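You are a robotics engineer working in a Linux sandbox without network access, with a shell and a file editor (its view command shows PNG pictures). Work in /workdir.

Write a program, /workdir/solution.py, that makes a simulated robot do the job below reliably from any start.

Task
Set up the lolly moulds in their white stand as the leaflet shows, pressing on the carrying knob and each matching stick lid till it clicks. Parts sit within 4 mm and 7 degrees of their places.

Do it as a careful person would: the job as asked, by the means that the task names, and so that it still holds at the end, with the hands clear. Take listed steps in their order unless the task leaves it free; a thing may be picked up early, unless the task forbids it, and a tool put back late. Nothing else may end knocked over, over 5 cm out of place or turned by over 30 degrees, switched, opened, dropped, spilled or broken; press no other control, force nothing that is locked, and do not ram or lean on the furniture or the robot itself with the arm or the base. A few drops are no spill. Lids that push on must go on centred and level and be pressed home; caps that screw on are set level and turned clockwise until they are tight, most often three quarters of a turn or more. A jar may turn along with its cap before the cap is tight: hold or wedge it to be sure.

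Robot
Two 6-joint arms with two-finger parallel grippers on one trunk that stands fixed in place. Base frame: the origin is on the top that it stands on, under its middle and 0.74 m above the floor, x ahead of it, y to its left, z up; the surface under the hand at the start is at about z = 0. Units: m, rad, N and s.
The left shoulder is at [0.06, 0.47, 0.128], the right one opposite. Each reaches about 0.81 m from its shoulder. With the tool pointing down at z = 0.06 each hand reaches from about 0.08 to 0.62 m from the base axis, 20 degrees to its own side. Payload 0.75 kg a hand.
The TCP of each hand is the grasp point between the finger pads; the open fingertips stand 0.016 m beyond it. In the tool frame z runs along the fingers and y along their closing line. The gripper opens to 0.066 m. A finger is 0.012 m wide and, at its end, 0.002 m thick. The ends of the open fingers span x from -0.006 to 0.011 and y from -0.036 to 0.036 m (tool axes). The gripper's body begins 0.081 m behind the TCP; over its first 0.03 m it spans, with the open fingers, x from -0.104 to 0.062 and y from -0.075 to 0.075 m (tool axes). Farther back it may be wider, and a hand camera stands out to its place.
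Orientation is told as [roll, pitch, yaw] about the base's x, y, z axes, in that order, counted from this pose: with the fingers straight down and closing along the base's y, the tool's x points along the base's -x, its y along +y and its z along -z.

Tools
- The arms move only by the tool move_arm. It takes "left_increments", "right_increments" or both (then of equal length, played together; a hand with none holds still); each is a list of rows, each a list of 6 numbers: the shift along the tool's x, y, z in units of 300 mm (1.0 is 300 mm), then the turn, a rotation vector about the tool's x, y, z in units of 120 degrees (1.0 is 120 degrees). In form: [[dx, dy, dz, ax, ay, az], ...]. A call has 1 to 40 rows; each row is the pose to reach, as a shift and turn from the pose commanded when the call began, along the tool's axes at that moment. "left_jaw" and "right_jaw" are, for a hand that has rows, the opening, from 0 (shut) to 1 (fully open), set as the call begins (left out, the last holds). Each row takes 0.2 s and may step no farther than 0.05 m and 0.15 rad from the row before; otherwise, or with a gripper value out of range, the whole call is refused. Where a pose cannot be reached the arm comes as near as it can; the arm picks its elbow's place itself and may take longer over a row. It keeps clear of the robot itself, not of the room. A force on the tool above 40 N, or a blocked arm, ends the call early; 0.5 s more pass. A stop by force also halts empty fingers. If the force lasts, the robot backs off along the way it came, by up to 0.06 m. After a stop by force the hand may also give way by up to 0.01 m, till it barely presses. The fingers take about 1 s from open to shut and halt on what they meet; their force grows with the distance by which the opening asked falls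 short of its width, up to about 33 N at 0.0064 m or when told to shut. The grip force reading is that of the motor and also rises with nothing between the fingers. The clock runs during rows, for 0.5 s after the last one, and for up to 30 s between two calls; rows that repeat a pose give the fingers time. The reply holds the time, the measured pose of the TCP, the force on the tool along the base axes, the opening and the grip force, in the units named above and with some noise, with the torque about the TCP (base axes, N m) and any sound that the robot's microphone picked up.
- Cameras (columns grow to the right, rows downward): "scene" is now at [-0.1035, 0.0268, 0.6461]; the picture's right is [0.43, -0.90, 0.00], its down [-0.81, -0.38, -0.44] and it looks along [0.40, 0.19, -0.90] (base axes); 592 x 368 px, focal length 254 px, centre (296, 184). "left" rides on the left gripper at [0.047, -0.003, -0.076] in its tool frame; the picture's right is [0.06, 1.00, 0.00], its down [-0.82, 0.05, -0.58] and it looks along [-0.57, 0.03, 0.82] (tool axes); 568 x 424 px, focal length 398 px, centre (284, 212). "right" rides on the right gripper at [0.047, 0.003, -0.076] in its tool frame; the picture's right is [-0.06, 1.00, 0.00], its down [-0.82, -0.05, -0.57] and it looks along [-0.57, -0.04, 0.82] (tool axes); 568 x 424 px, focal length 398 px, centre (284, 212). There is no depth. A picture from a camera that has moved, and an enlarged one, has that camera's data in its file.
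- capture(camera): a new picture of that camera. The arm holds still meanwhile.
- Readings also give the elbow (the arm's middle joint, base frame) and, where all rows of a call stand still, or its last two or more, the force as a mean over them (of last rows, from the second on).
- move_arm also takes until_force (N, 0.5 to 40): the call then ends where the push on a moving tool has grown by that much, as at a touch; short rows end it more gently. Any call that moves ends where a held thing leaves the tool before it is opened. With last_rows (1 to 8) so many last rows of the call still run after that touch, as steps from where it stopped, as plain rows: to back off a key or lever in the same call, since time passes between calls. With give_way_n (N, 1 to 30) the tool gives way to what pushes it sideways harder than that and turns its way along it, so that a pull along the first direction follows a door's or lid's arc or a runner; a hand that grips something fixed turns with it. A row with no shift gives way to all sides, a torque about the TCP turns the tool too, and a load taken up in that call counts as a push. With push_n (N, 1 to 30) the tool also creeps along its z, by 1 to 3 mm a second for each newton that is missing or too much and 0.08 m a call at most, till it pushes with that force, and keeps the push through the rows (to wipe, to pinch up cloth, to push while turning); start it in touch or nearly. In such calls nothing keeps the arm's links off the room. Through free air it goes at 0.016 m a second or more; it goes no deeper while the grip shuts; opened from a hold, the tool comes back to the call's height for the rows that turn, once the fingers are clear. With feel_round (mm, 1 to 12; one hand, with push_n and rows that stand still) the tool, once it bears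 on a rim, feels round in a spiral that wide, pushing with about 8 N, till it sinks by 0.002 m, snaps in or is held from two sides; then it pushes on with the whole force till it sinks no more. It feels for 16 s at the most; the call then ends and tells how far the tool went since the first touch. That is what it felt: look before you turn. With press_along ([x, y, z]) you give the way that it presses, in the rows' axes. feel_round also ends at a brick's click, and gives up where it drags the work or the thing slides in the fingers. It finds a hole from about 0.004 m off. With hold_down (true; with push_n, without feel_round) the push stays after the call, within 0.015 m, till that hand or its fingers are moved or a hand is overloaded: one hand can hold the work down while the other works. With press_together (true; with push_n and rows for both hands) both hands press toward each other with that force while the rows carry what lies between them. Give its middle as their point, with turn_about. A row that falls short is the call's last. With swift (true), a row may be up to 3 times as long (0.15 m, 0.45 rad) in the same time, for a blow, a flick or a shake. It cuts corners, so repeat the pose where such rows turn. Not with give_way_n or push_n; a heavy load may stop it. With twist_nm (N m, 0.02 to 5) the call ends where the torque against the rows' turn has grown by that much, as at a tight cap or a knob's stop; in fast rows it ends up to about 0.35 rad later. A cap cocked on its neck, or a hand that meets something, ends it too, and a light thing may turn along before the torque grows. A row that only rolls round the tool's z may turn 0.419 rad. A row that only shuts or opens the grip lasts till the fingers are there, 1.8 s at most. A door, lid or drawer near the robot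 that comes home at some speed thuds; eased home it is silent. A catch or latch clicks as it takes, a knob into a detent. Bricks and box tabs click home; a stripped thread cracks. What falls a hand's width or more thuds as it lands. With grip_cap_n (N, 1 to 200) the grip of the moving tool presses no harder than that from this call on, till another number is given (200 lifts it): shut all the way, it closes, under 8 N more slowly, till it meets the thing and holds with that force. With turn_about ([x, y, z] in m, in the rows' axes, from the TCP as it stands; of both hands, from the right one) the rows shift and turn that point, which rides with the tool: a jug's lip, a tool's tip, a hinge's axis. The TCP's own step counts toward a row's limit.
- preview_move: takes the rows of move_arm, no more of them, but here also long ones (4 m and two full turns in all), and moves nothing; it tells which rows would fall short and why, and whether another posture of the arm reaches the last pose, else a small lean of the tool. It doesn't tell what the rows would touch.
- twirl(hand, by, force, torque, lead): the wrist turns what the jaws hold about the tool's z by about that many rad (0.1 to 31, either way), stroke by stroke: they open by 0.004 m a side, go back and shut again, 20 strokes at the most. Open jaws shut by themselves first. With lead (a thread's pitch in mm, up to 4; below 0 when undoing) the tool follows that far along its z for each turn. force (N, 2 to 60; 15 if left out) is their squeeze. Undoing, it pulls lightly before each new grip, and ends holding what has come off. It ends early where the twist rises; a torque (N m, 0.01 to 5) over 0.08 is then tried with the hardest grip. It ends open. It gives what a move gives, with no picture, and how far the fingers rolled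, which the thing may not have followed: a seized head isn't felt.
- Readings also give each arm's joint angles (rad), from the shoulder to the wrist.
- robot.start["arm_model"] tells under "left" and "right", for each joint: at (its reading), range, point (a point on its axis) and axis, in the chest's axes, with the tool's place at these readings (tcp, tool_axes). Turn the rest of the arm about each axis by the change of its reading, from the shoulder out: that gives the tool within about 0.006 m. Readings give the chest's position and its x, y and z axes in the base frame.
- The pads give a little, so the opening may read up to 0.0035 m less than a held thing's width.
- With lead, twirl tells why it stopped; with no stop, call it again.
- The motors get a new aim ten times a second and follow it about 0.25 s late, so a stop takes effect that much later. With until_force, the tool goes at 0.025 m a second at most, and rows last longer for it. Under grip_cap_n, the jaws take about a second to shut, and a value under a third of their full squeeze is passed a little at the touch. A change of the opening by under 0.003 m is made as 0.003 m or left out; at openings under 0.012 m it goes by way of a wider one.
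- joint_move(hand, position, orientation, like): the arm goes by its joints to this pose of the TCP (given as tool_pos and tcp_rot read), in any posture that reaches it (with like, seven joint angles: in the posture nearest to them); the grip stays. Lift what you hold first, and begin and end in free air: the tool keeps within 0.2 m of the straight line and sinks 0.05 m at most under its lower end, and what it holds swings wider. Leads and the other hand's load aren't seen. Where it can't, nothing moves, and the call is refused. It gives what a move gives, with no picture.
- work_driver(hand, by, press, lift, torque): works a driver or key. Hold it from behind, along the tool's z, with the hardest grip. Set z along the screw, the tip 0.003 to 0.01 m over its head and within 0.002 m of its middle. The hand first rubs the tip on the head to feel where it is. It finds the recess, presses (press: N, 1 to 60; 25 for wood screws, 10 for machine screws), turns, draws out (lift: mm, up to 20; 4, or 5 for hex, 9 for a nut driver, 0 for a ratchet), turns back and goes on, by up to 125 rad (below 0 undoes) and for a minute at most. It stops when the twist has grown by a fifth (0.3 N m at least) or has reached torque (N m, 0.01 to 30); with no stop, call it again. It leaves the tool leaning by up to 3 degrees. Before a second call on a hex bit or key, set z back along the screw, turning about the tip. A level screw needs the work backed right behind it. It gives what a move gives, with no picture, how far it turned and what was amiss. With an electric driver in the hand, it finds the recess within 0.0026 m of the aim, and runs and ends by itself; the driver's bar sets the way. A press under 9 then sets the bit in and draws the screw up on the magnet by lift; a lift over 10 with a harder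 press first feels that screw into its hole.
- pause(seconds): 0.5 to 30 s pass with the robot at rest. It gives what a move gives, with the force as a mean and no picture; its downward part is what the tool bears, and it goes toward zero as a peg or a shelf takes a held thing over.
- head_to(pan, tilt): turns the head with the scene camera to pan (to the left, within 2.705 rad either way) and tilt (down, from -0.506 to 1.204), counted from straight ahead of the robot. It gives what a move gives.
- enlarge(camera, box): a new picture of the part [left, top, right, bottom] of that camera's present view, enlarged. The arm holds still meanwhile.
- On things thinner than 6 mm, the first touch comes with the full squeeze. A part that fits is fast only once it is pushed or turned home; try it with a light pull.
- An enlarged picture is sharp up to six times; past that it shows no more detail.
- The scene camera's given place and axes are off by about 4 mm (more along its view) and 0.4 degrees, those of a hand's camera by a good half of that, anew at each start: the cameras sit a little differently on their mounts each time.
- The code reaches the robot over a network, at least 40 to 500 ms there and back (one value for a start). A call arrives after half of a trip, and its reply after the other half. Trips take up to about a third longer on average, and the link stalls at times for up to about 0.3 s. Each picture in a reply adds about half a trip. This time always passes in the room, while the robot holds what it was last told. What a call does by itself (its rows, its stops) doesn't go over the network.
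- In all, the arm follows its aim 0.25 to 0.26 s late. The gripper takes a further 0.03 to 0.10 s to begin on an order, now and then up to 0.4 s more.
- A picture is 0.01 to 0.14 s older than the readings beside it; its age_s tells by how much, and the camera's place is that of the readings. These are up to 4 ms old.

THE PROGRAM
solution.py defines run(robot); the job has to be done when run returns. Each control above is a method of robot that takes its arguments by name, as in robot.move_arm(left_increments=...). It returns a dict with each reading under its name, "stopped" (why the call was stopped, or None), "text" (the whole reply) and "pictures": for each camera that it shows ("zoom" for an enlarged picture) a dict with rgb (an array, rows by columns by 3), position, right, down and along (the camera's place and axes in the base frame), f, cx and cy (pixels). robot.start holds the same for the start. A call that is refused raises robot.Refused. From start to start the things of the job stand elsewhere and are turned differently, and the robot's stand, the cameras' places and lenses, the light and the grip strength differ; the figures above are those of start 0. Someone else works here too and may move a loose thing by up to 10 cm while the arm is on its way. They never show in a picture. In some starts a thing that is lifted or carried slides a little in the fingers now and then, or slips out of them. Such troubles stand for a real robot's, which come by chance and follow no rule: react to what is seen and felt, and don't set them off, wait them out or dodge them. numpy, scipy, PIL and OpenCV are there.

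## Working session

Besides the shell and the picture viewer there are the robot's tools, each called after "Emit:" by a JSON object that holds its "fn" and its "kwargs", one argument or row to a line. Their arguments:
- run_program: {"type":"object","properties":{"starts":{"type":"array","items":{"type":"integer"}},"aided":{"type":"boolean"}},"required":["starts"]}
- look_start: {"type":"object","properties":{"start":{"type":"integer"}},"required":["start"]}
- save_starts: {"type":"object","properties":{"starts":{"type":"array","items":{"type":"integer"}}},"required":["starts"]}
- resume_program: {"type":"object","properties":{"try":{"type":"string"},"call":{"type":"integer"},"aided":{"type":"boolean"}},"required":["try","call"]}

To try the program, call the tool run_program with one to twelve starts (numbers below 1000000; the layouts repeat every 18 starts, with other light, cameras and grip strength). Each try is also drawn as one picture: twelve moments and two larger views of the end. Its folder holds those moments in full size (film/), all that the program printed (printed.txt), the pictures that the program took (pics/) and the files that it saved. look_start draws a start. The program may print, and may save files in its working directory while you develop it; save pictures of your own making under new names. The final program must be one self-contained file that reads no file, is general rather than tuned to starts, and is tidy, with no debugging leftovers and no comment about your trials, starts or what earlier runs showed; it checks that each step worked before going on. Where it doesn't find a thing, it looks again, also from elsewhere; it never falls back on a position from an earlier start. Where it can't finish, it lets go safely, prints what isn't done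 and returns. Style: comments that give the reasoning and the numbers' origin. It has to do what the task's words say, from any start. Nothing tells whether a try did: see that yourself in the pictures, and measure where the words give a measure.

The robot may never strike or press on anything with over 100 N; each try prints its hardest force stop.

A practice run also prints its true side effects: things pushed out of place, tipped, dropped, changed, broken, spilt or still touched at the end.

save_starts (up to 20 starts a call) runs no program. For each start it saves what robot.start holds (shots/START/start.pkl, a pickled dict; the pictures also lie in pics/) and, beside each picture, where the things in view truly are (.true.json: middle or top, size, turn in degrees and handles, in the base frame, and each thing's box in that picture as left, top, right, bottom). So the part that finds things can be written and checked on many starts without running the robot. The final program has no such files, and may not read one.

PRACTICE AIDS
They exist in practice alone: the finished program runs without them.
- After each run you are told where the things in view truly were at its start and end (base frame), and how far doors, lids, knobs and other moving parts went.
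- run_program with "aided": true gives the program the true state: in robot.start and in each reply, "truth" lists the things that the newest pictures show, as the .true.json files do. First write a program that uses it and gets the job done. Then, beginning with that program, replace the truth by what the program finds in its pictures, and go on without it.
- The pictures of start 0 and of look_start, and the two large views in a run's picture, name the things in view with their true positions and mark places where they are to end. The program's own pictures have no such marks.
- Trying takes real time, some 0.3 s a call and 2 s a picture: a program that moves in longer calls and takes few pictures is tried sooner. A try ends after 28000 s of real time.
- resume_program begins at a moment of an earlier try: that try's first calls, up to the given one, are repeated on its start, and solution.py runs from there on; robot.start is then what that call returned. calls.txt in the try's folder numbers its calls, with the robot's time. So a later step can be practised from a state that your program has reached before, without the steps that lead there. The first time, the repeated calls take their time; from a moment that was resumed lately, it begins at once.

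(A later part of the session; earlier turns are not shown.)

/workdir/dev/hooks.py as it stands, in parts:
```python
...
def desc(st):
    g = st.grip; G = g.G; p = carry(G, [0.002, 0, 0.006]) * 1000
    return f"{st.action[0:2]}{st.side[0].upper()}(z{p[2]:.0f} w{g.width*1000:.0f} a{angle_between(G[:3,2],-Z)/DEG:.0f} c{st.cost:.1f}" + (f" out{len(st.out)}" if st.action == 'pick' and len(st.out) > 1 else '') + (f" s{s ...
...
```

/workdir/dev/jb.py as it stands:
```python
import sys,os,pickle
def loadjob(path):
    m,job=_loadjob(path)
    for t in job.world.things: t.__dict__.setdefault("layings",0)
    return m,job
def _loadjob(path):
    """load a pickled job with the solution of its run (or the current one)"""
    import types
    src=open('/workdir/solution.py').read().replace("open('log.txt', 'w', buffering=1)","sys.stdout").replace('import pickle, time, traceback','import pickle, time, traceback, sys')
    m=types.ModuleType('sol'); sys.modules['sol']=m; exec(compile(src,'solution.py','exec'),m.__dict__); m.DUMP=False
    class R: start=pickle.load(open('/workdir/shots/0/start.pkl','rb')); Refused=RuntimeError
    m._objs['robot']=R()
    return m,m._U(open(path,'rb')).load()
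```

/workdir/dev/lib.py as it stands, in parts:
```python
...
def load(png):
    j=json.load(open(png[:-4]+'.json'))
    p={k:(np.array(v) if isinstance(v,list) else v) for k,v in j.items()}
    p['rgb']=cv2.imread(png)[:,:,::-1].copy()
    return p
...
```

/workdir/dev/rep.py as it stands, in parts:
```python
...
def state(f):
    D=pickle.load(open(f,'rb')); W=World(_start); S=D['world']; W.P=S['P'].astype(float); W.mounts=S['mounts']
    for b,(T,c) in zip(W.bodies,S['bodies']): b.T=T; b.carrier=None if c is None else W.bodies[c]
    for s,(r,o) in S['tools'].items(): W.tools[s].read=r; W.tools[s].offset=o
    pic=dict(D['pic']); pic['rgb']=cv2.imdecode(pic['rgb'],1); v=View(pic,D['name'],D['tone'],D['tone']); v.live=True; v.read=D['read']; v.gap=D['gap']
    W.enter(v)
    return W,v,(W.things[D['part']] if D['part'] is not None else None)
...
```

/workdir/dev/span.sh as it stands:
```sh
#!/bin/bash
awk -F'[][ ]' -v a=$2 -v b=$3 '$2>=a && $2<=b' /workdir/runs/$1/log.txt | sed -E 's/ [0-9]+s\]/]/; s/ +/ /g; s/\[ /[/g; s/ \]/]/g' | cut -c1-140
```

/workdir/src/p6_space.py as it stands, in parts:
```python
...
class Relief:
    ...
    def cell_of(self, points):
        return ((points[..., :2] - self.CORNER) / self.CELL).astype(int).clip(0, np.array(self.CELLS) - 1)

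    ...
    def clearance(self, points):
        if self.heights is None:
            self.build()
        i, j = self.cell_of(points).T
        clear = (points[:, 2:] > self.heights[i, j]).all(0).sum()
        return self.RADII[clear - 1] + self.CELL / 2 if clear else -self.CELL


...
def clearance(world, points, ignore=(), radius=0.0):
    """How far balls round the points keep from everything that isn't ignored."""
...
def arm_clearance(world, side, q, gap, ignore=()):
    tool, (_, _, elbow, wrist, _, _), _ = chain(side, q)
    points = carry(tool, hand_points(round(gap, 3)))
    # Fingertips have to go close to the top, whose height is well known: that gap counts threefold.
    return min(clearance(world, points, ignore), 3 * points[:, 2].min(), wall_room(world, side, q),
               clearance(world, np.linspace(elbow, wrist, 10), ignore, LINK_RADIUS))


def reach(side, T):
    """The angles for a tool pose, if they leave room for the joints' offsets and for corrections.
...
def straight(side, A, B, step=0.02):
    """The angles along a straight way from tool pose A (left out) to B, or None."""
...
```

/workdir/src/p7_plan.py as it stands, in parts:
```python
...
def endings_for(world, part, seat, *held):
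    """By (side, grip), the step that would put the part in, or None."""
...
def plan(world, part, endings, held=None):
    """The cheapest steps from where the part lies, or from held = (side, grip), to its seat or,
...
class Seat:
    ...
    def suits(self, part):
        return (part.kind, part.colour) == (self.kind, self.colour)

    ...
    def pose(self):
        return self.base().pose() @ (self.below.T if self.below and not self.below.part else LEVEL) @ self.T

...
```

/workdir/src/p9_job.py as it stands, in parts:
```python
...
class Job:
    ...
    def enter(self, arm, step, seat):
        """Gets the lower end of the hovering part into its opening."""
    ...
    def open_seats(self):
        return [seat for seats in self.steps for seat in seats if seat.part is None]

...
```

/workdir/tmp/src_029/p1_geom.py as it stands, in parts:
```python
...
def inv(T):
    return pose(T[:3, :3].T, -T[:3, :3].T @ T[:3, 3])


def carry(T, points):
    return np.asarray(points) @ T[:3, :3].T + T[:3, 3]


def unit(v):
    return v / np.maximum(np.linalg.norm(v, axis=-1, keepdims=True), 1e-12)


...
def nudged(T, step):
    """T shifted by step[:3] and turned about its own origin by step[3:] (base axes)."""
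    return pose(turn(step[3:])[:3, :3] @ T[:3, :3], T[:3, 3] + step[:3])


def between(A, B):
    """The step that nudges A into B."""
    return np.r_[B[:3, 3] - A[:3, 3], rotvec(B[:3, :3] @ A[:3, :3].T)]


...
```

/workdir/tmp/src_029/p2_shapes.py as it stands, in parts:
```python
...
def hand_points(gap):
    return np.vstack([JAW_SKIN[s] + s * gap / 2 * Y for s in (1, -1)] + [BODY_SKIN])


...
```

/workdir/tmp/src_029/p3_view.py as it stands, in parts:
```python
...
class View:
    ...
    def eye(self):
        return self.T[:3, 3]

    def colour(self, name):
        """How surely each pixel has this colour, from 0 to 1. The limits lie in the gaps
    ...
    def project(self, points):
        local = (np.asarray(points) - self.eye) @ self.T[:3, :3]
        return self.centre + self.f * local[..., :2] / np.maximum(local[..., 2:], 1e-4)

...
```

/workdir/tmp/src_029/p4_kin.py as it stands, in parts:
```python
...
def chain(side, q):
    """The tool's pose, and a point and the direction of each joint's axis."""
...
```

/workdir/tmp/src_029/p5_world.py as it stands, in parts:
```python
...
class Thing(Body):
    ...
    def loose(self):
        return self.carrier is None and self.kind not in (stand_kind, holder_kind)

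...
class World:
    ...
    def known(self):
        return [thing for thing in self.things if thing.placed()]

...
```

View /workdir/tmp/b.png

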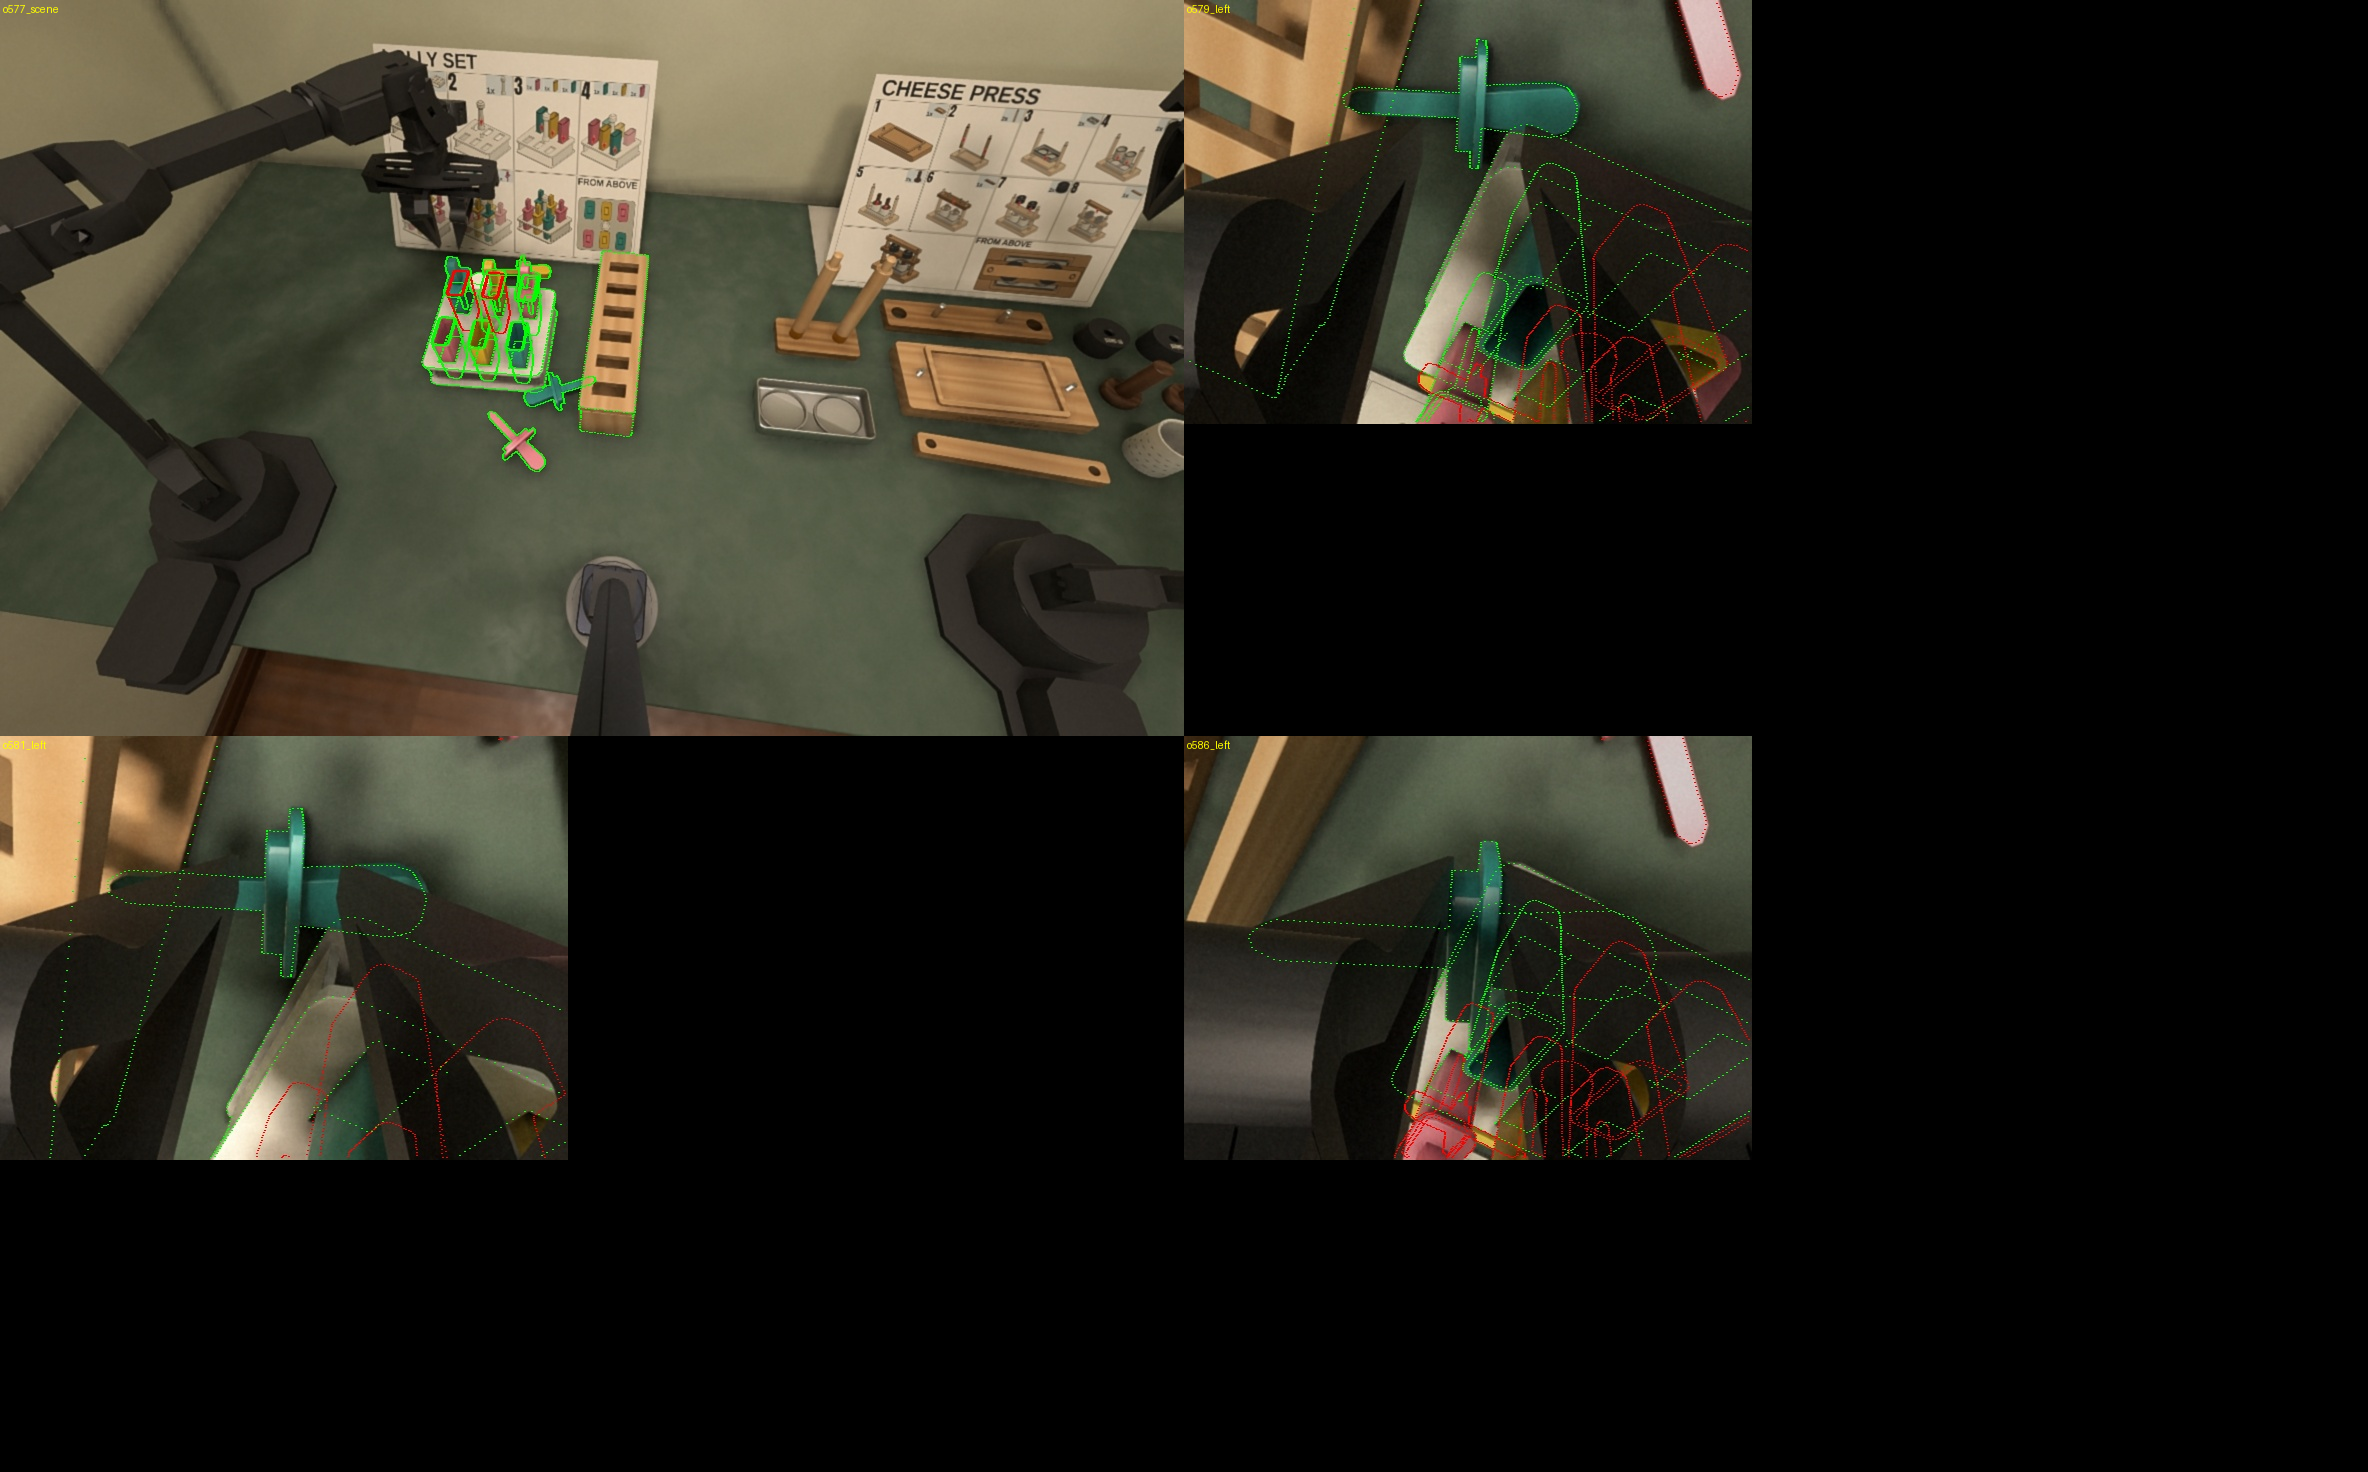

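View /workdir/tmp/a.png

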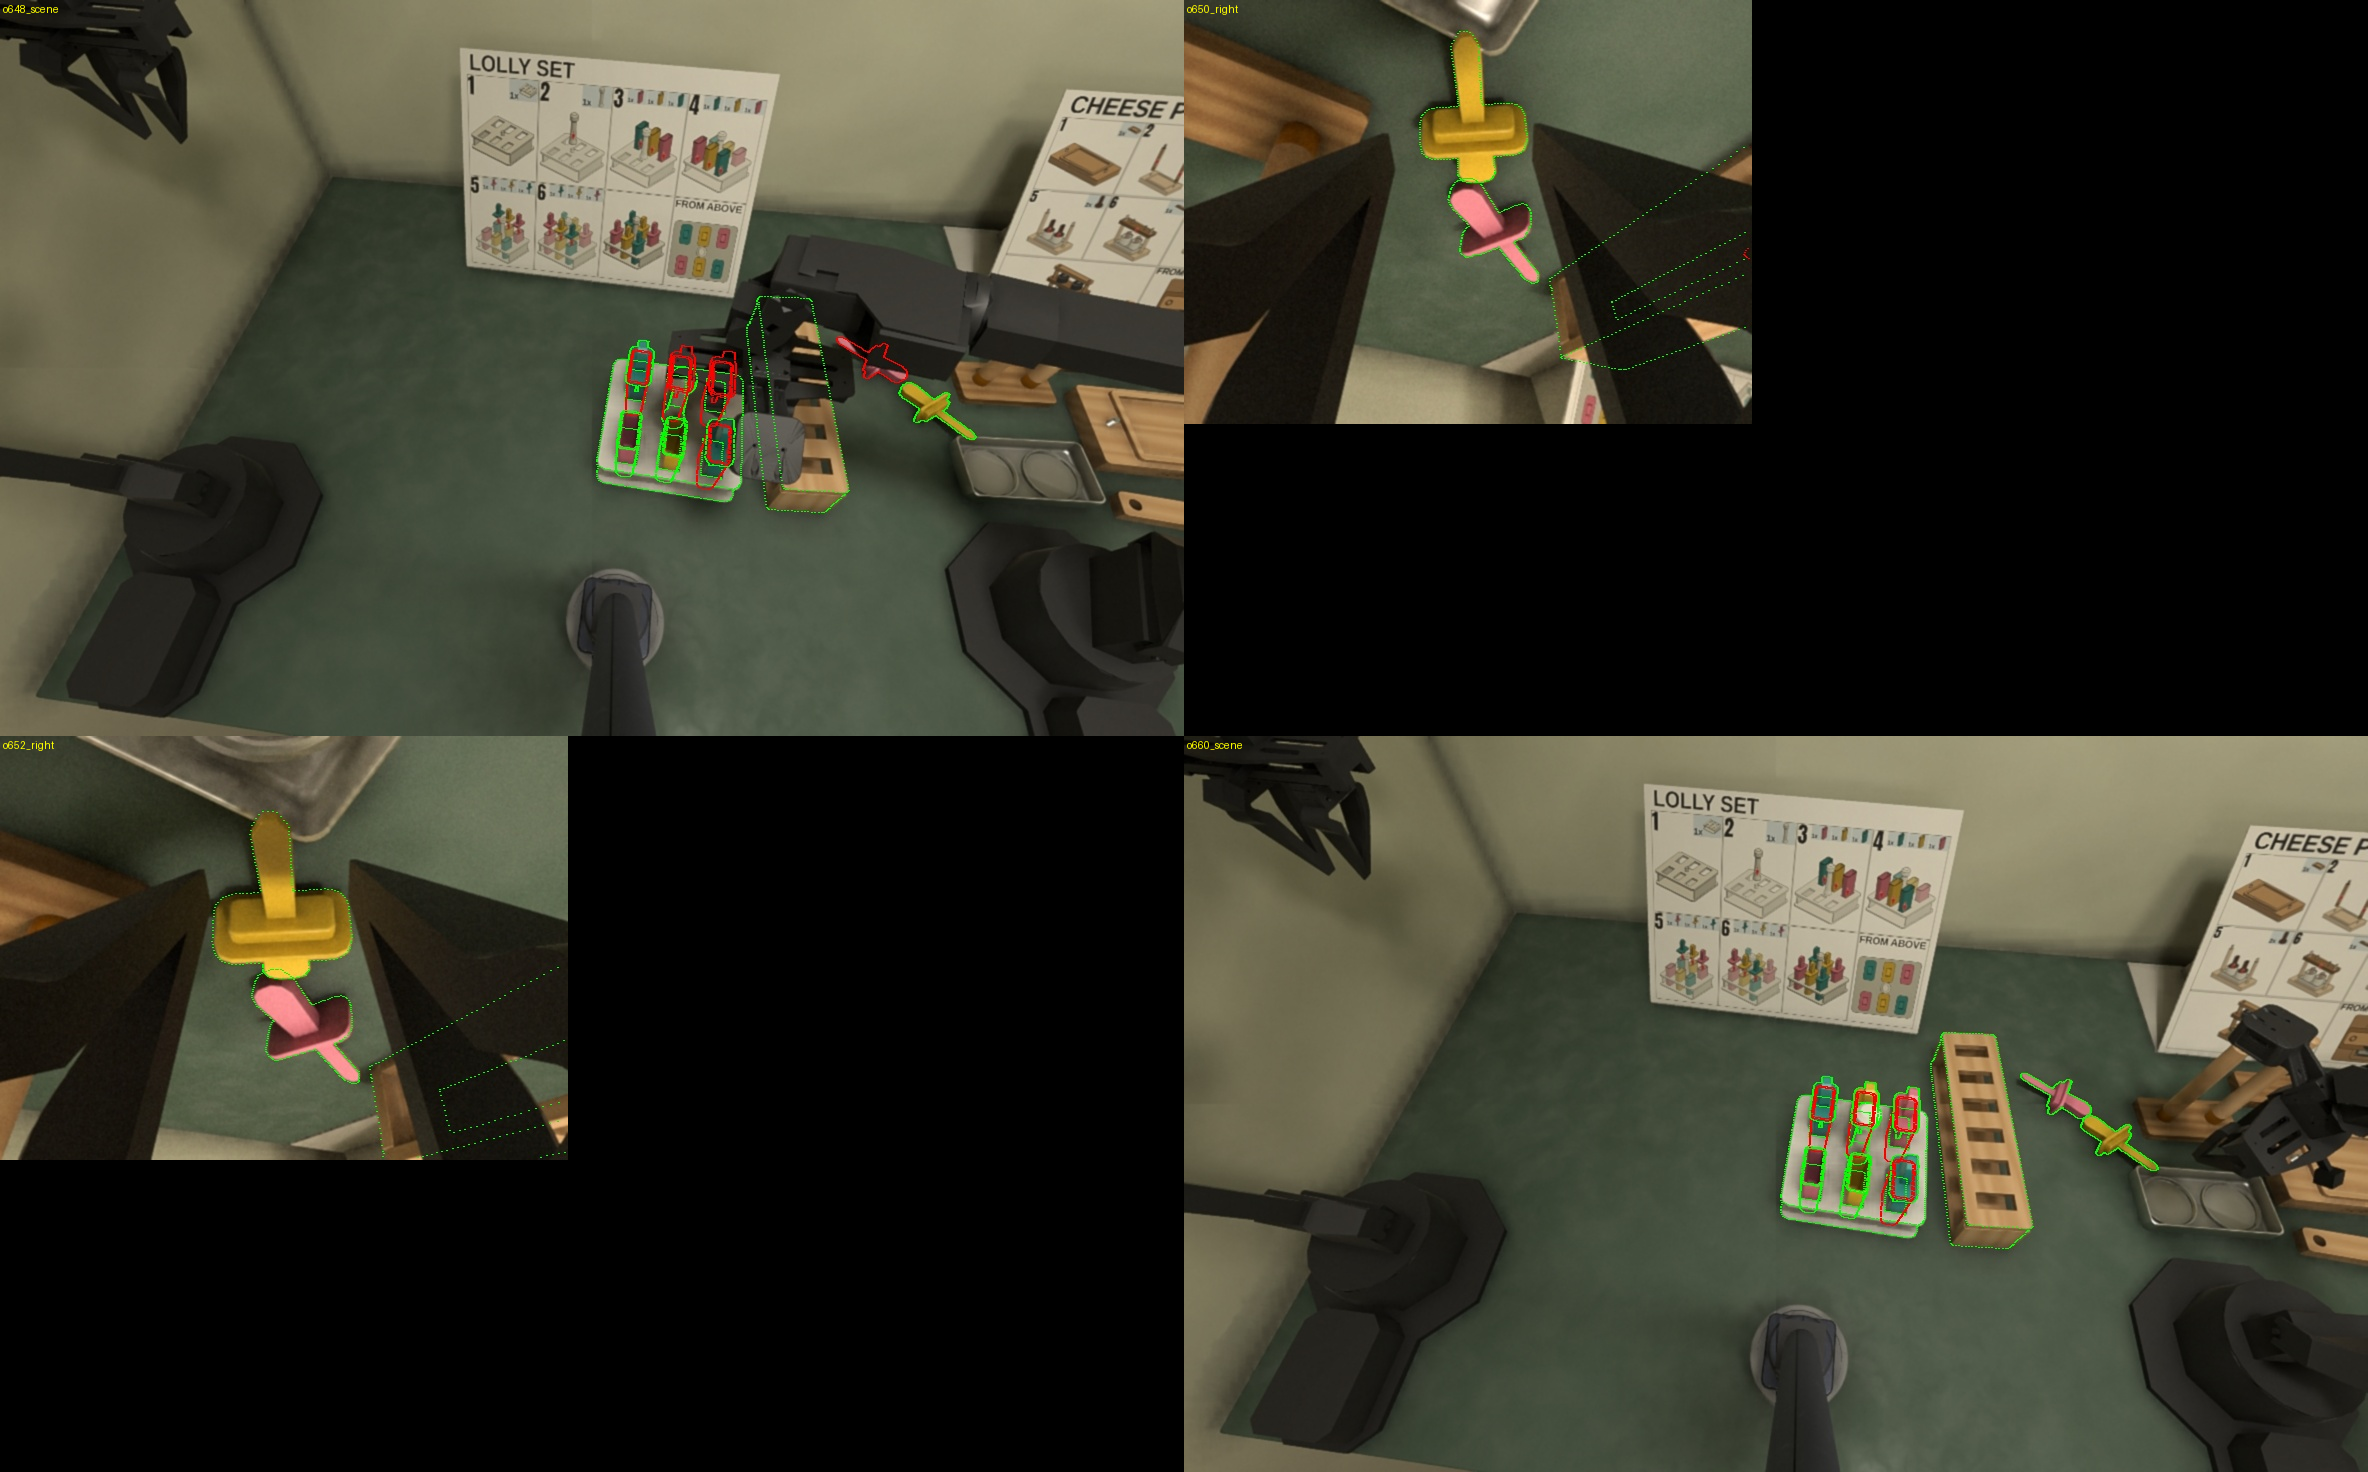

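```bash
cd /workdir; ls runs/029_start61/j05* runs/029_start55/j06*; cat > tmp/t14.py <<'EOF'
import sys,time; sys.path[:0]=['dev']
from jb import *
import numpy as np, cv2
m,job=loadjob('runs/029_start61/j0573.pkl'); w=job.world; np.set_printoptions(precision=1,suppress=True)
seat=[s for s in job.open_seats() if s.colour=='teal'][0]
part=[t for t in w.known() if seat.suits(t) and t.loose()][0]
E=m.endings_for(w,part,seat); p=m.plan(w,part,E); st=p[0]; print([m.desc(s) for s in p])
T=part.pose()@st.G; held=m.carry(m.inv(T)@part.pose(),part.kind.skin)
print('start',m.clearance(w,m.carry(T,held),(part,))*1000,'holder',w.holder.shape.clearance(w.holder.pose(),m.carry(T,held),0.05)*1000)
for A,B in zip([T]+st.out,st.out):
    print(m.between(A,B)[:3]*1000,m.between(A,B)[3:]/m.DEG,len(m.straight(st.side,A,B,0.012)))
    mv=m.between(A,B); print(np.array([w.holder.shape.clearance(w.holder.pose(),m.carry(m.nudged(A,mv*k/30),held),0.05)*1000 for k in range(31)]))
m,job=loadjob('runs/029_start55/j0644.pkl'); w=job.world
seat=[s for s in job.open_seats() if s.colour=='yellow'][0]
part=[t for t in w.known() if seat.suits(t) and t.loose()][0]
E=m.endings_for(w,part,seat); p=m.plan(w,part,E); st=p[0]; print([m.desc(s) for s in p])
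T=part.pose()@st.G; q=m.reach(st.side,T); print(T[:3,3]*1000,T[:3,2],q, m.arm_clearance(w,st.side,q,st.gap,(part,)))
pts=m.carry(T,m.hand_points(st.gap)); _,J,_=m.chain(st.side,q); print(J*1000)
for c in ((0.363,-0.438),(0.363,-0.464),(0.363,-0.502),(0.363,-0.528)):
    d=np.hypot(*(pts[:,:2]-c).T); ok=pts[:,2]<0.2; i=np.where(ok,d,9).argmin(); print(c,d[i]*1000,pts[i]*1000,m.hand_points(st.gap)[i]*1000)
R=w.relief; i,j=R.cell_of(np.array([0.2,-0.6])); im=cv2.applyColorMap((R.carved[i:i+70,j:j+80]/0.27*255).astype(np.uint8),cv2.COLORMAP_JET); im=cv2.resize(im,None,fx=10,fy=10,interpolation=0)
for P in pts:
    u=((P[:2]-R.CORNER)/R.CELL-(i,j))*10; cv2.circle(im,(int(u[1]),int(u[0])),2,(255,255,255) if P[2]>0.2 else (0,0,0) if P[2]>0.04 else (255,0,255),-1)
cv2.imwrite('tmp/a.png',im[::-1,::-1])
EOF
OMP_NUM_THREADS=1 python3 tmp/t14.py; grep -l . shots/*/pics/*scene*.true.json | head -3; python3 - <<'EOF'
import glob,json
for s in (109,127,145):
  for f in glob.glob(f'/workdir/shots/{s}/pics/*.true.json'):
    d=json.load(open(f)); d=d if isinstance(d,list) else d.get('things',d)
    for t in d:
        if 'post' in str(t)[:80] or 'tray' in str(t)[:80]: print(s,str(t)[:220])
EOF
```

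```text
runs/029_start55/j0614.pkl
runs/029_start55/j0644.pkl
runs/029_start55/j0656.pkl
runs/029_start55/j0667.pkl
runs/029_start55/j0681.pkl
runs/029_start61/j0515.pkl
runs/029_start61/j0530.pkl
runs/029_start61/j0544.pkl
runs/029_start61/j0573.pkl
runs/029_start61/j0586.pkl
['piL(z-2 w10 a90 c4.7 out2)', 'taR(z-2 w10 a90 c4.2)', 'taL(z17 w11 a0 c3.4)', 'puL(z17 w11 a0 c0.9)']
start 0.4769950863341265 holder 13.984027091487265
[-12.   0.  10.] [0. 0. 0.] 2
[14.  14.3 14.7 15.  15.3 15.7 16.  16.3 16.7 17.  17.3 17.6 17.6 17.6 17.9 18.3 18.6 18.9 19.3 19.6 19.8 19.9 20.2 20.6 20.9 21.2 21.6 21.9 22.2 22.5 22.2]
[-6.6 18.6 87.8] [0. 0. 0.] 8
[22.2 19.3 16.4 13.4 10.5  7.6  4.6  1.7 -1.2 -3.9 -2.2  0.3  2.5  3.2  6.   8.9 11.1 13.7 16.6 18.8 21.7 23.9 26.5 29.4 32.2 34.5 37.1 39.9 42.2 43.7 44.4]
['piR(z-42 w11 a120 c2.1)', 'taL(z17 w11 a15 c4.0)', 'puL(z17 w11 a15 c2.3)']
[ 267.8 -416.1   32.2] [ 0.2  0.2 -1. ] [ 0.1 -0.4  2.7  0.2  0.6 -0.7] 0.01
[[  60.  -470.   128. ]
 [  60.  -470.   128. ]
 [   3.2 -477.4  428.5]
 [ 220.6 -449.1  223.7]
 [ 220.6 -449.1  223.7]
 [ 220.6 -449.1  223.7]]
(0.363, -0.438) 51.395522858436856 [ 333.2 -396.1  148.1] [-95.2 -23.  -92.2]
(0.363, -0.464) 54.90394776208174 [ 309.8 -477.7  116.5] [-22. -75. -81.]
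(0.363, -0.502) 58.46411347968358 [ 309.8 -477.7  116.5] [-22. -75. -81.]
(0.363, -0.528) 73.19976878044157 [ 309.8 -477.7  116.5] [-22. -75. -81.]
shots/0/pics/000_scene.true.json
shots/1/pics/000_scene.true.json
shots/10/pics/000_scene.true.json
```

View /workdir/tmp/a.png

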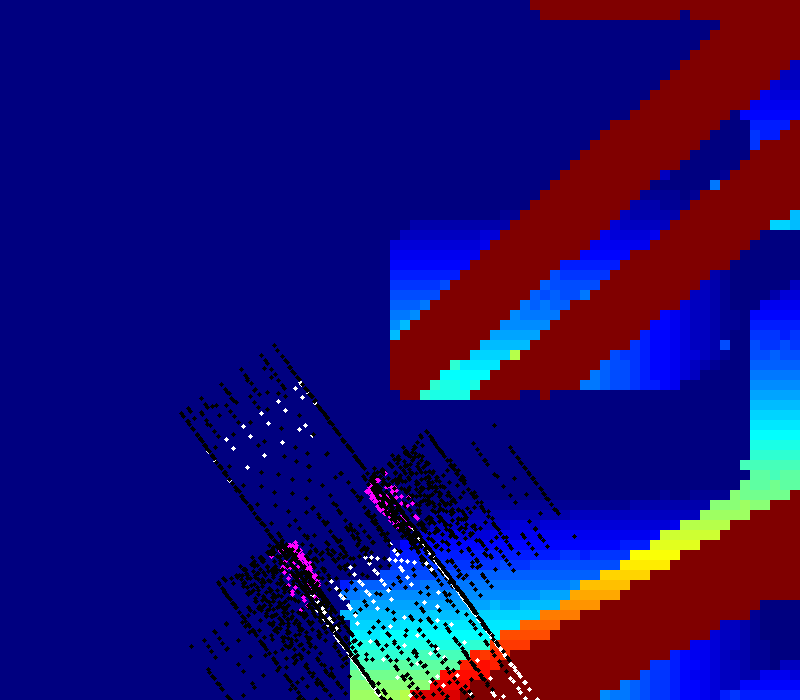

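```bash
cd /workdir; sed -n '652,657p' runs/029_start55/calls.txt | cut -c1-400; ls runs/029_start55/pics | sed -n '1,3p'; ls runs/029_start55/pics | grep -E '^(64[4-9]|65|66[0-7])' | grep png | tr '\n' ' '; grep -a '^\[655\] *.*reply' runs/029_start55/log.txt | cut -c1-100; grep -a 'reply stopped' runs/029_start55/log.txt | cut -c150-600; python3 - <<'EOF'
import cv2,numpy as np
a=cv2.imread('/workdir/runs/029_start55/o648_scene.jpg'); b=cv2.imread('/workdir/runs/029_start55/o660_scene.jpg'); c=cv2.imread('/workdir/runs/029_start55/o690_scene.jpg')
import glob; s=sorted(glob.glob('/workdir/runs/029_start55/o0*_scene.jpg'))[0]; d=cv2.imread(s); print(s)
cv2.imwrite('/workdir/tmp/a.png',np.vstack([np.hstack([cv2.resize(i[260:560,800:1184],None,fx=1.8,fy=1.8) for i in p]) for p in ((d,a),(b,c))]))
EOF
```

```text
652 1026.1 s capture
653 1027.3 s move_arm
654 1029.2 s move_arm
655 1030.2 s move_arm
656 1032.4 s move_arm
657 1032.6 s enlarge
000_left.json
000_left.png
000_right.json
645_left.png 647_left.png 648_right.png 650_right.png 659_right.png 660_left.png 663_right.png 665_right.png 666_zoom.png ded pose is now the measured one F [-3.  -1.8  4.3] {'stops so far': '1, the hardest at 46 N', 'stopped in row 2 (right hand)': 'the force on the tool passed its limit at 46 N (the readings are from after the stop); the commanded pose is now the measured one'}
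ded pose is now the measured one F [-4.6 -0.7  8.4] {'stops so far': '2, the hardest at 46 N', 'stopped in row 2 (right hand)': 'the force on the tool passed its limit at 40 N (the readings are from after the stop); the commanded pose is now the measured one'}
ps so far': '2, the hardest at 46 N', 'stopped in row 8 (right hand)': 'the held thing left the tool; the commanded pose is now the measured one'}
/workdir/runs/029_start55/o025_scene.jpg
```

View /workdir/tmp/a.png

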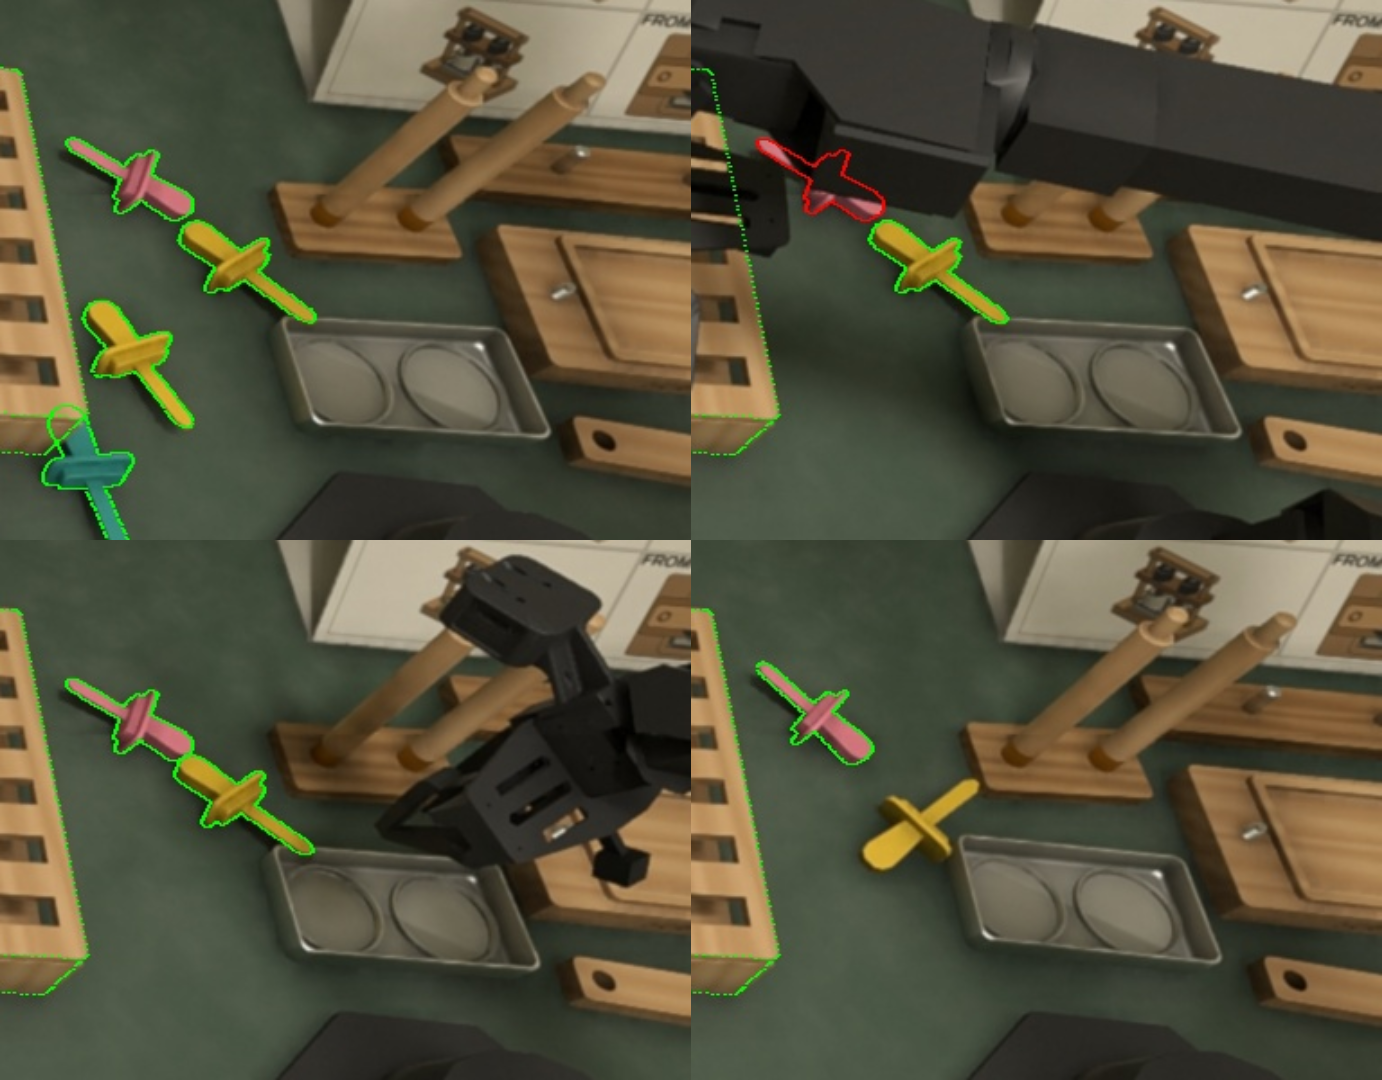

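```bash
cd /workdir; cat > tmp/t15.py <<'EOF'
import sys; sys.path[:0]=['dev']
from rep import *
np.set_printoptions(precision=1,suppress=True)
vs=[]
for n in (648,650,652):
    W,v,part=state(f'runs/029_start55/s{n}.pkl'); W.enter(v); vs.append(v)
def tri(obs):
    A=np.zeros((3,3)); b=np.zeros(3)
    for v,uv in obs:
        d=unit(v.T[:3,:3]@np.r_[(np.array(uv)-v.centre)/v.f,1]); M=np.eye(3)-np.outer(d,d); A+=M; b+=M@v.eye
    return np.linalg.solve(A,b)
p=tri([(vs[1],(311,52)),(vs[2],(310,104))]); print(p*1000, vs[0].project(p))
print(part.pose()[:3,3]*1000,carry(part.pose(),(0,0,-0.058))*1000)
ims=[]
m=vs[0].colour('mat'); ims.append(cv2.resize(np.dstack([m*255]*3)[400:530,930:1130],None,fx=4,fy=4,interpolation=0)); ims.append(cv2.resize(vs[0].rgb[400:530,930:1130,::-1],None,fx=4,fy=4))
cv2.imwrite('tmp/a.png',np.hstack(ims))
EOF
OMP_NUM_THREADS=1 python3 tmp/t15.py
```

```text
[ 244.7 -418.1   46.3] [978.7 439.7]
[ 300.4 -391.5   16.3] [ 254.7 -424.6   29.6][ WARN:0@2.993] global loadsave.cpp:1063 imwrite_ Unsupported depth image for selected encoder is fallbacked to CV_8U.
```

View /workdir/tmp/a.png

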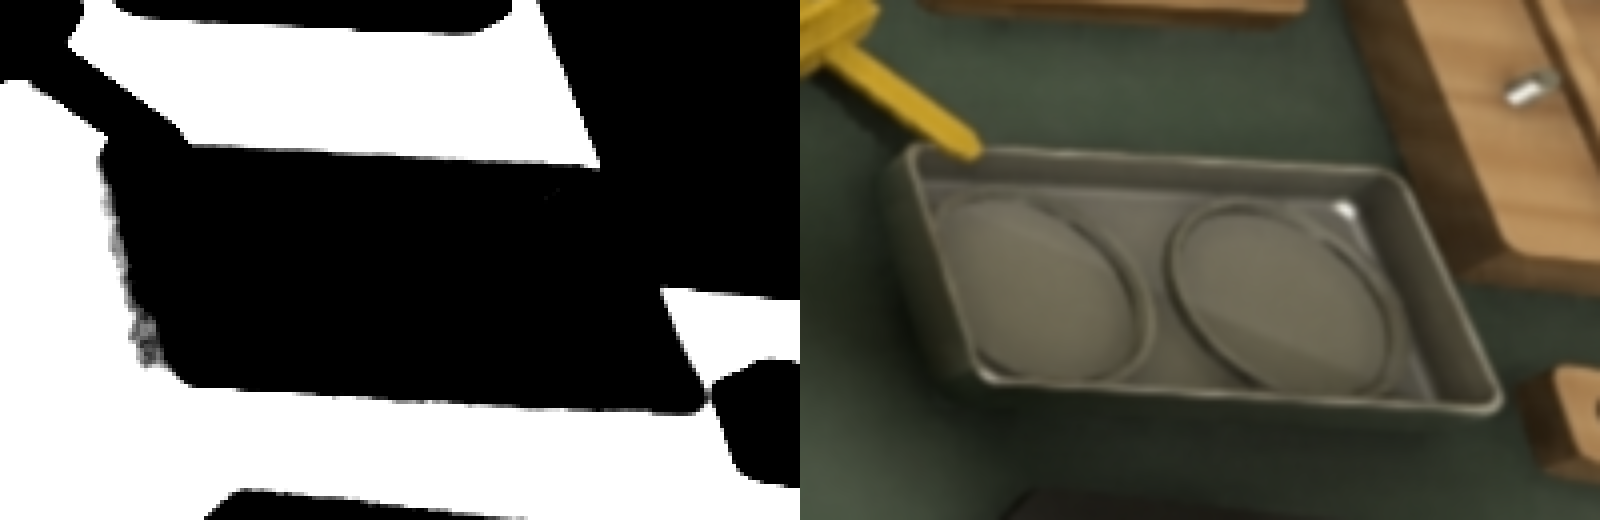

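```bash
cd /workdir; for s in 65 63 66 68 70 56 57 58 59 60; do python3 dev/summ.py 029_start$s | cut -c1-230 | tr '\n' '|' | sed 's/ in click/ c/g; s/  */ /g'; echo; done; dev/span.sh 029_start55 570 580 | cut -c1-200
```

```text
== 029_start65 |25 wK piR taL puL .S c22|83 tM piL puL .SR in|130 yM piL puL .SR in|176 pM piL puL .SR in|219 pM piL puL .SR in|266 CARRY caL(z92 w28 a0 c0.0) [ 0.1 -0. 0. ]|282 yM piL taR taL puL .SR in|360 tM piL puL .sR in|405 tL piR taL puL .S c20|465 yL piR taL puL .S c22|523 pL piR taL puL .S c18|589 pL piR taL puL .S c19|648 yL piR taL puL .S c13|712 tL piR lost717:teal lid !717:teal lid has gone! search722scene[(teallid,([243,-43,15]))]|722 tL piR !724:teal lid has been moved!|728 tL piR taL puL .S c14|788 CARRY caL(z92 w28 a0 c0.2) [-0.1 0. -0. ]|
== 029_start63 |25 wK piR taL puLa13 ,S c14|80 tM piL taR puRa30 .sR in|141 yM piR puRa46 .SR in|186 pM piR puR ,SR in|229 pM piL puLa15 ,SR in|282 yM piL puLa45 ,s ,s ,s !357:yellow mould has swung between the pads! puLa28 .SR in|400 tM piL puLa30 ,SR in|445 tL piL taR puRa16 .S c20|506 CARRY caL(z92 w28 a15 c0.3) [-0. 0. 0.]|525 yL piL taR puR .S c15|578 pL piR taL taR puR .S c20|654 pL piR taL puL .S c22|709 yL piR taL puL ,sr .S c17|793 tL piR regain804[ 0.8 0. 13.5] [ 0.5 18.1 -0.3] taL puL .S c22|846 CARRY caL(z92 w28 a15 c0.3) [ 0. -0. -0.]|
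== 029_start66 |25 wK piR taL puLa17 .S c16|89 pM piR puRa32 ,SR in|137 yM piL taR taL puL .Sr .SR in|233 tM piL puL .SR in|274 tM piL puLa31 .sR in|319 yM piL puLa16 ,sR in|365 pM piL puLa16 .SR in|407 pL piR taL taR puR ,sR c20|488 yL piR taL taR puR ,sr .S c19|593 tL piR taL puL .S c20|647 tL piR taL puLa45 .S c16|706 yL piR taL puL .S c22|765 pL piR taL puL ,sr ,sr ,sr .S c21|
== 029_start68 |25 wK piR taL puL .S c22|79 tM piL puL .SR in|126 yM piL puL regain140[-0.2 0. 0.3] [-0. -0. 0.1] .s ,s ,s ,s ,s !230:yellow mould doesn't find its opening! puL .SR in|269 pM piL puL .SR in|318 pM piL puL ,sR in|360 yM piL puL .s .SR in|421 tM piL puLa46 ,s ,s ,s !494:teal mould has swung between the pads! puLa29 ,s ,SR in|558 tL piR taL puL .S c20|615 yL piL taR puRa15 .S c18|668 pL piR taL puL .sR c21|734 pL piR taL puL .S c20|797 yL piL taR taL puL .S c20|869 tL piR taL puL ,S c20|
== 029_start70 |25 wK piR taL puLa14 .S c21|88 CARRY caL(z92 w28 a15 c0.3) [-0.1 0.1 0. ]|103 tM piL puL .SR in|149 yM piL puL ,sR in|197 pM piL puL .SR in|242 pM piL puL .SR in|289 yM piL puL .SR in|336 tM piL puLa31 .SR in|381 tL piR taL puL .S c21|444 yL piR taL puL .sr ,sr ,sr ,sr .S c16|602 pL piR taL puL .S c15|659 pL piR taL puL .sR c13|725 yL piR taL puL ,sR c21|788 tL piL taR taL puL .S c19|867 CARRY caL(z92 w28 a0 c0.0) [ 0.1 -0.1 -0. ]|
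== 029_start56 |25 wK piL taR puRa45 .S c18|88 CARRY caL(z92 w28 a0 c0.0) [ 0. -0. 0.]|103 pM piL puL .SR in|146 yM piL puL .s ,s regain202[-3.9 1.5 0.9] [-0.8 -2.2 -1.3] ,s .sR in|245 tM piL puL .SR in|285 tM piL puL .SR in|332 yM piL puL .sr .s regain385[ 0.4 0.2 -0.4] [-0.6 0.2 -0.4] ,s regain404[ 1.3 0.6 -1.4] [-0.5 0.5 -1. ] ,SR in|433 pM piL puL ,SR in|477 pL piR taL puL .S c13|535 yL piR taL puL .S c18|601 tL piR taL puL .S c13|662 tL piL taR taL puL .sr .sR c20|769 yL piL taR taL puL .S c16|840 pL piR taL puL ,S c20|903 CARRY caL(z92 w28 a0 c0.0) [-0. 0. -0.]|
== 029_start57 |25 wK piR taL puLa17 .S c15|84 pM piR puRa46 ,SR in|129 yM piL puL .s .SR in|192 tM piL puL .SR in|237 tM piL puLa31 .SR in|276 yM piL puL .sr ,s ,s .SR in|388 pM piL puLa41 .SR in|433 pL piL taR puR .S c21|495 yL piL taR puR .sr .S c18|578 tL piR taL puL .S c21|644 yL piR taL puL .S c21|700 pL piR taL puL .S c19|757 CARRY caR(z92 w28 a15 c0.4) [0. 0.1 0. ]|772 tL piR taL taR puR .S c14|846 CARRY caR(z92 w28 a15 c0.4) [ 0. -0.1 -0. ]|
== 029_start58 |25 wK piR taL puL .sr .S c22|96 pM piL puL ,sR in|141 yM piL puL .SR in|187 tM piL puL .SR in|227 tM piL puL .sR in|277 yM piL puL .SR in|319 pM piL puL .SR in|362 pL piR !365:pink lid has been moved!|369 pL piR taL puL .S c20|427 yL piR STOP436:stopped in row 6 (right hand): the held thing left the tool; the !436:ve of the right arm ended early (stopped in row 6 (right hand): the held thing left the tool; the commanded pose is now the measured one)! se|443 yL piR taL puL .S c17|502 tL piL taR taL puL .S c18|580 tL piL taR taL puL .sR c20|663 yL piR taL puL .S c18|723 pL piR taL puL .S c14|
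== 029_start59 |25 wK piR taL puL .S c15|79 tM piL puL ,sR in|130 yM piL puL .SR in|183 pM piL puL ,SR in|225 pM piL puL .SR in|270 yM piL puL .SR in|316 tM piL puL .sR in|361 tL piR taL puL .sR c18|427 yL piR taL puL .sR c20|493 pL piR taL puL .S c16|556 pL piR taL puL .S c17|619 yL piR taL puL .S c13|684 tL piR taL puL .S c17|
== 029_start60 |25 wK piR taL puL .S c15|86 tM piL taR puRa30 ,SR in|144 yM piL puL .SR in|192 pM piL puL .SR in|239 pM piL taR taL puLa15 ,sR in|320 yM piL puL .SR in|364 tM piL puL ,SR in|407 tL piL taR puR ,sr .S c15|493 yL piR taL puL ,S c21|554 pL piR puRa15 ,sr .S c19|624 pL piR taL puLa14 ,sr ,S c13|706 yL piR taL puL .S c19|767 tL piR taL puL .sr .sR c20|
[570] look scene 12 S teal lid: 1.00 [-0. -0.1 0.2][-0.1 -0. -0.1]
[570] teal lid piL(z-27 w11 a90 c4.2) [103. -112. 17.]
[571] mv l len 215 err [-1.6 -0.7 6.4] 0.7deg F [0.5 4.3 -0.2]
[572] look left 4 S teal lid: 0.97 [0.1 -0.1 0.1][-0. 0. -0.]
[573] mv l len 34 err [1. 1.7 -2.7] 0.4deg F [-0.3 -10.2 -0.3]
[574] look left 4 S teal lid: 0.99 [0. -0. 0.][-0. 0. 0.]
[576] mv l len 5 err [0.1 0.4 4.9] 0.1deg F [0.4 9.9 -2.7]
[577] mv l len 5 err [0.2 0.1 5.] 0.2deg F [0.1 4.9 -0.5]
[578] mv l len 5 err [0.4 -1.7 -4.5] 0.3deg F [-1.2 -0.6 2.8]
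[579] SETBACK something is in the way of the left hand
[580] mv l len 44 err [-2.3 -0.2 -3.3] 0.5deg F [0.6 13.9 -2.7]
```

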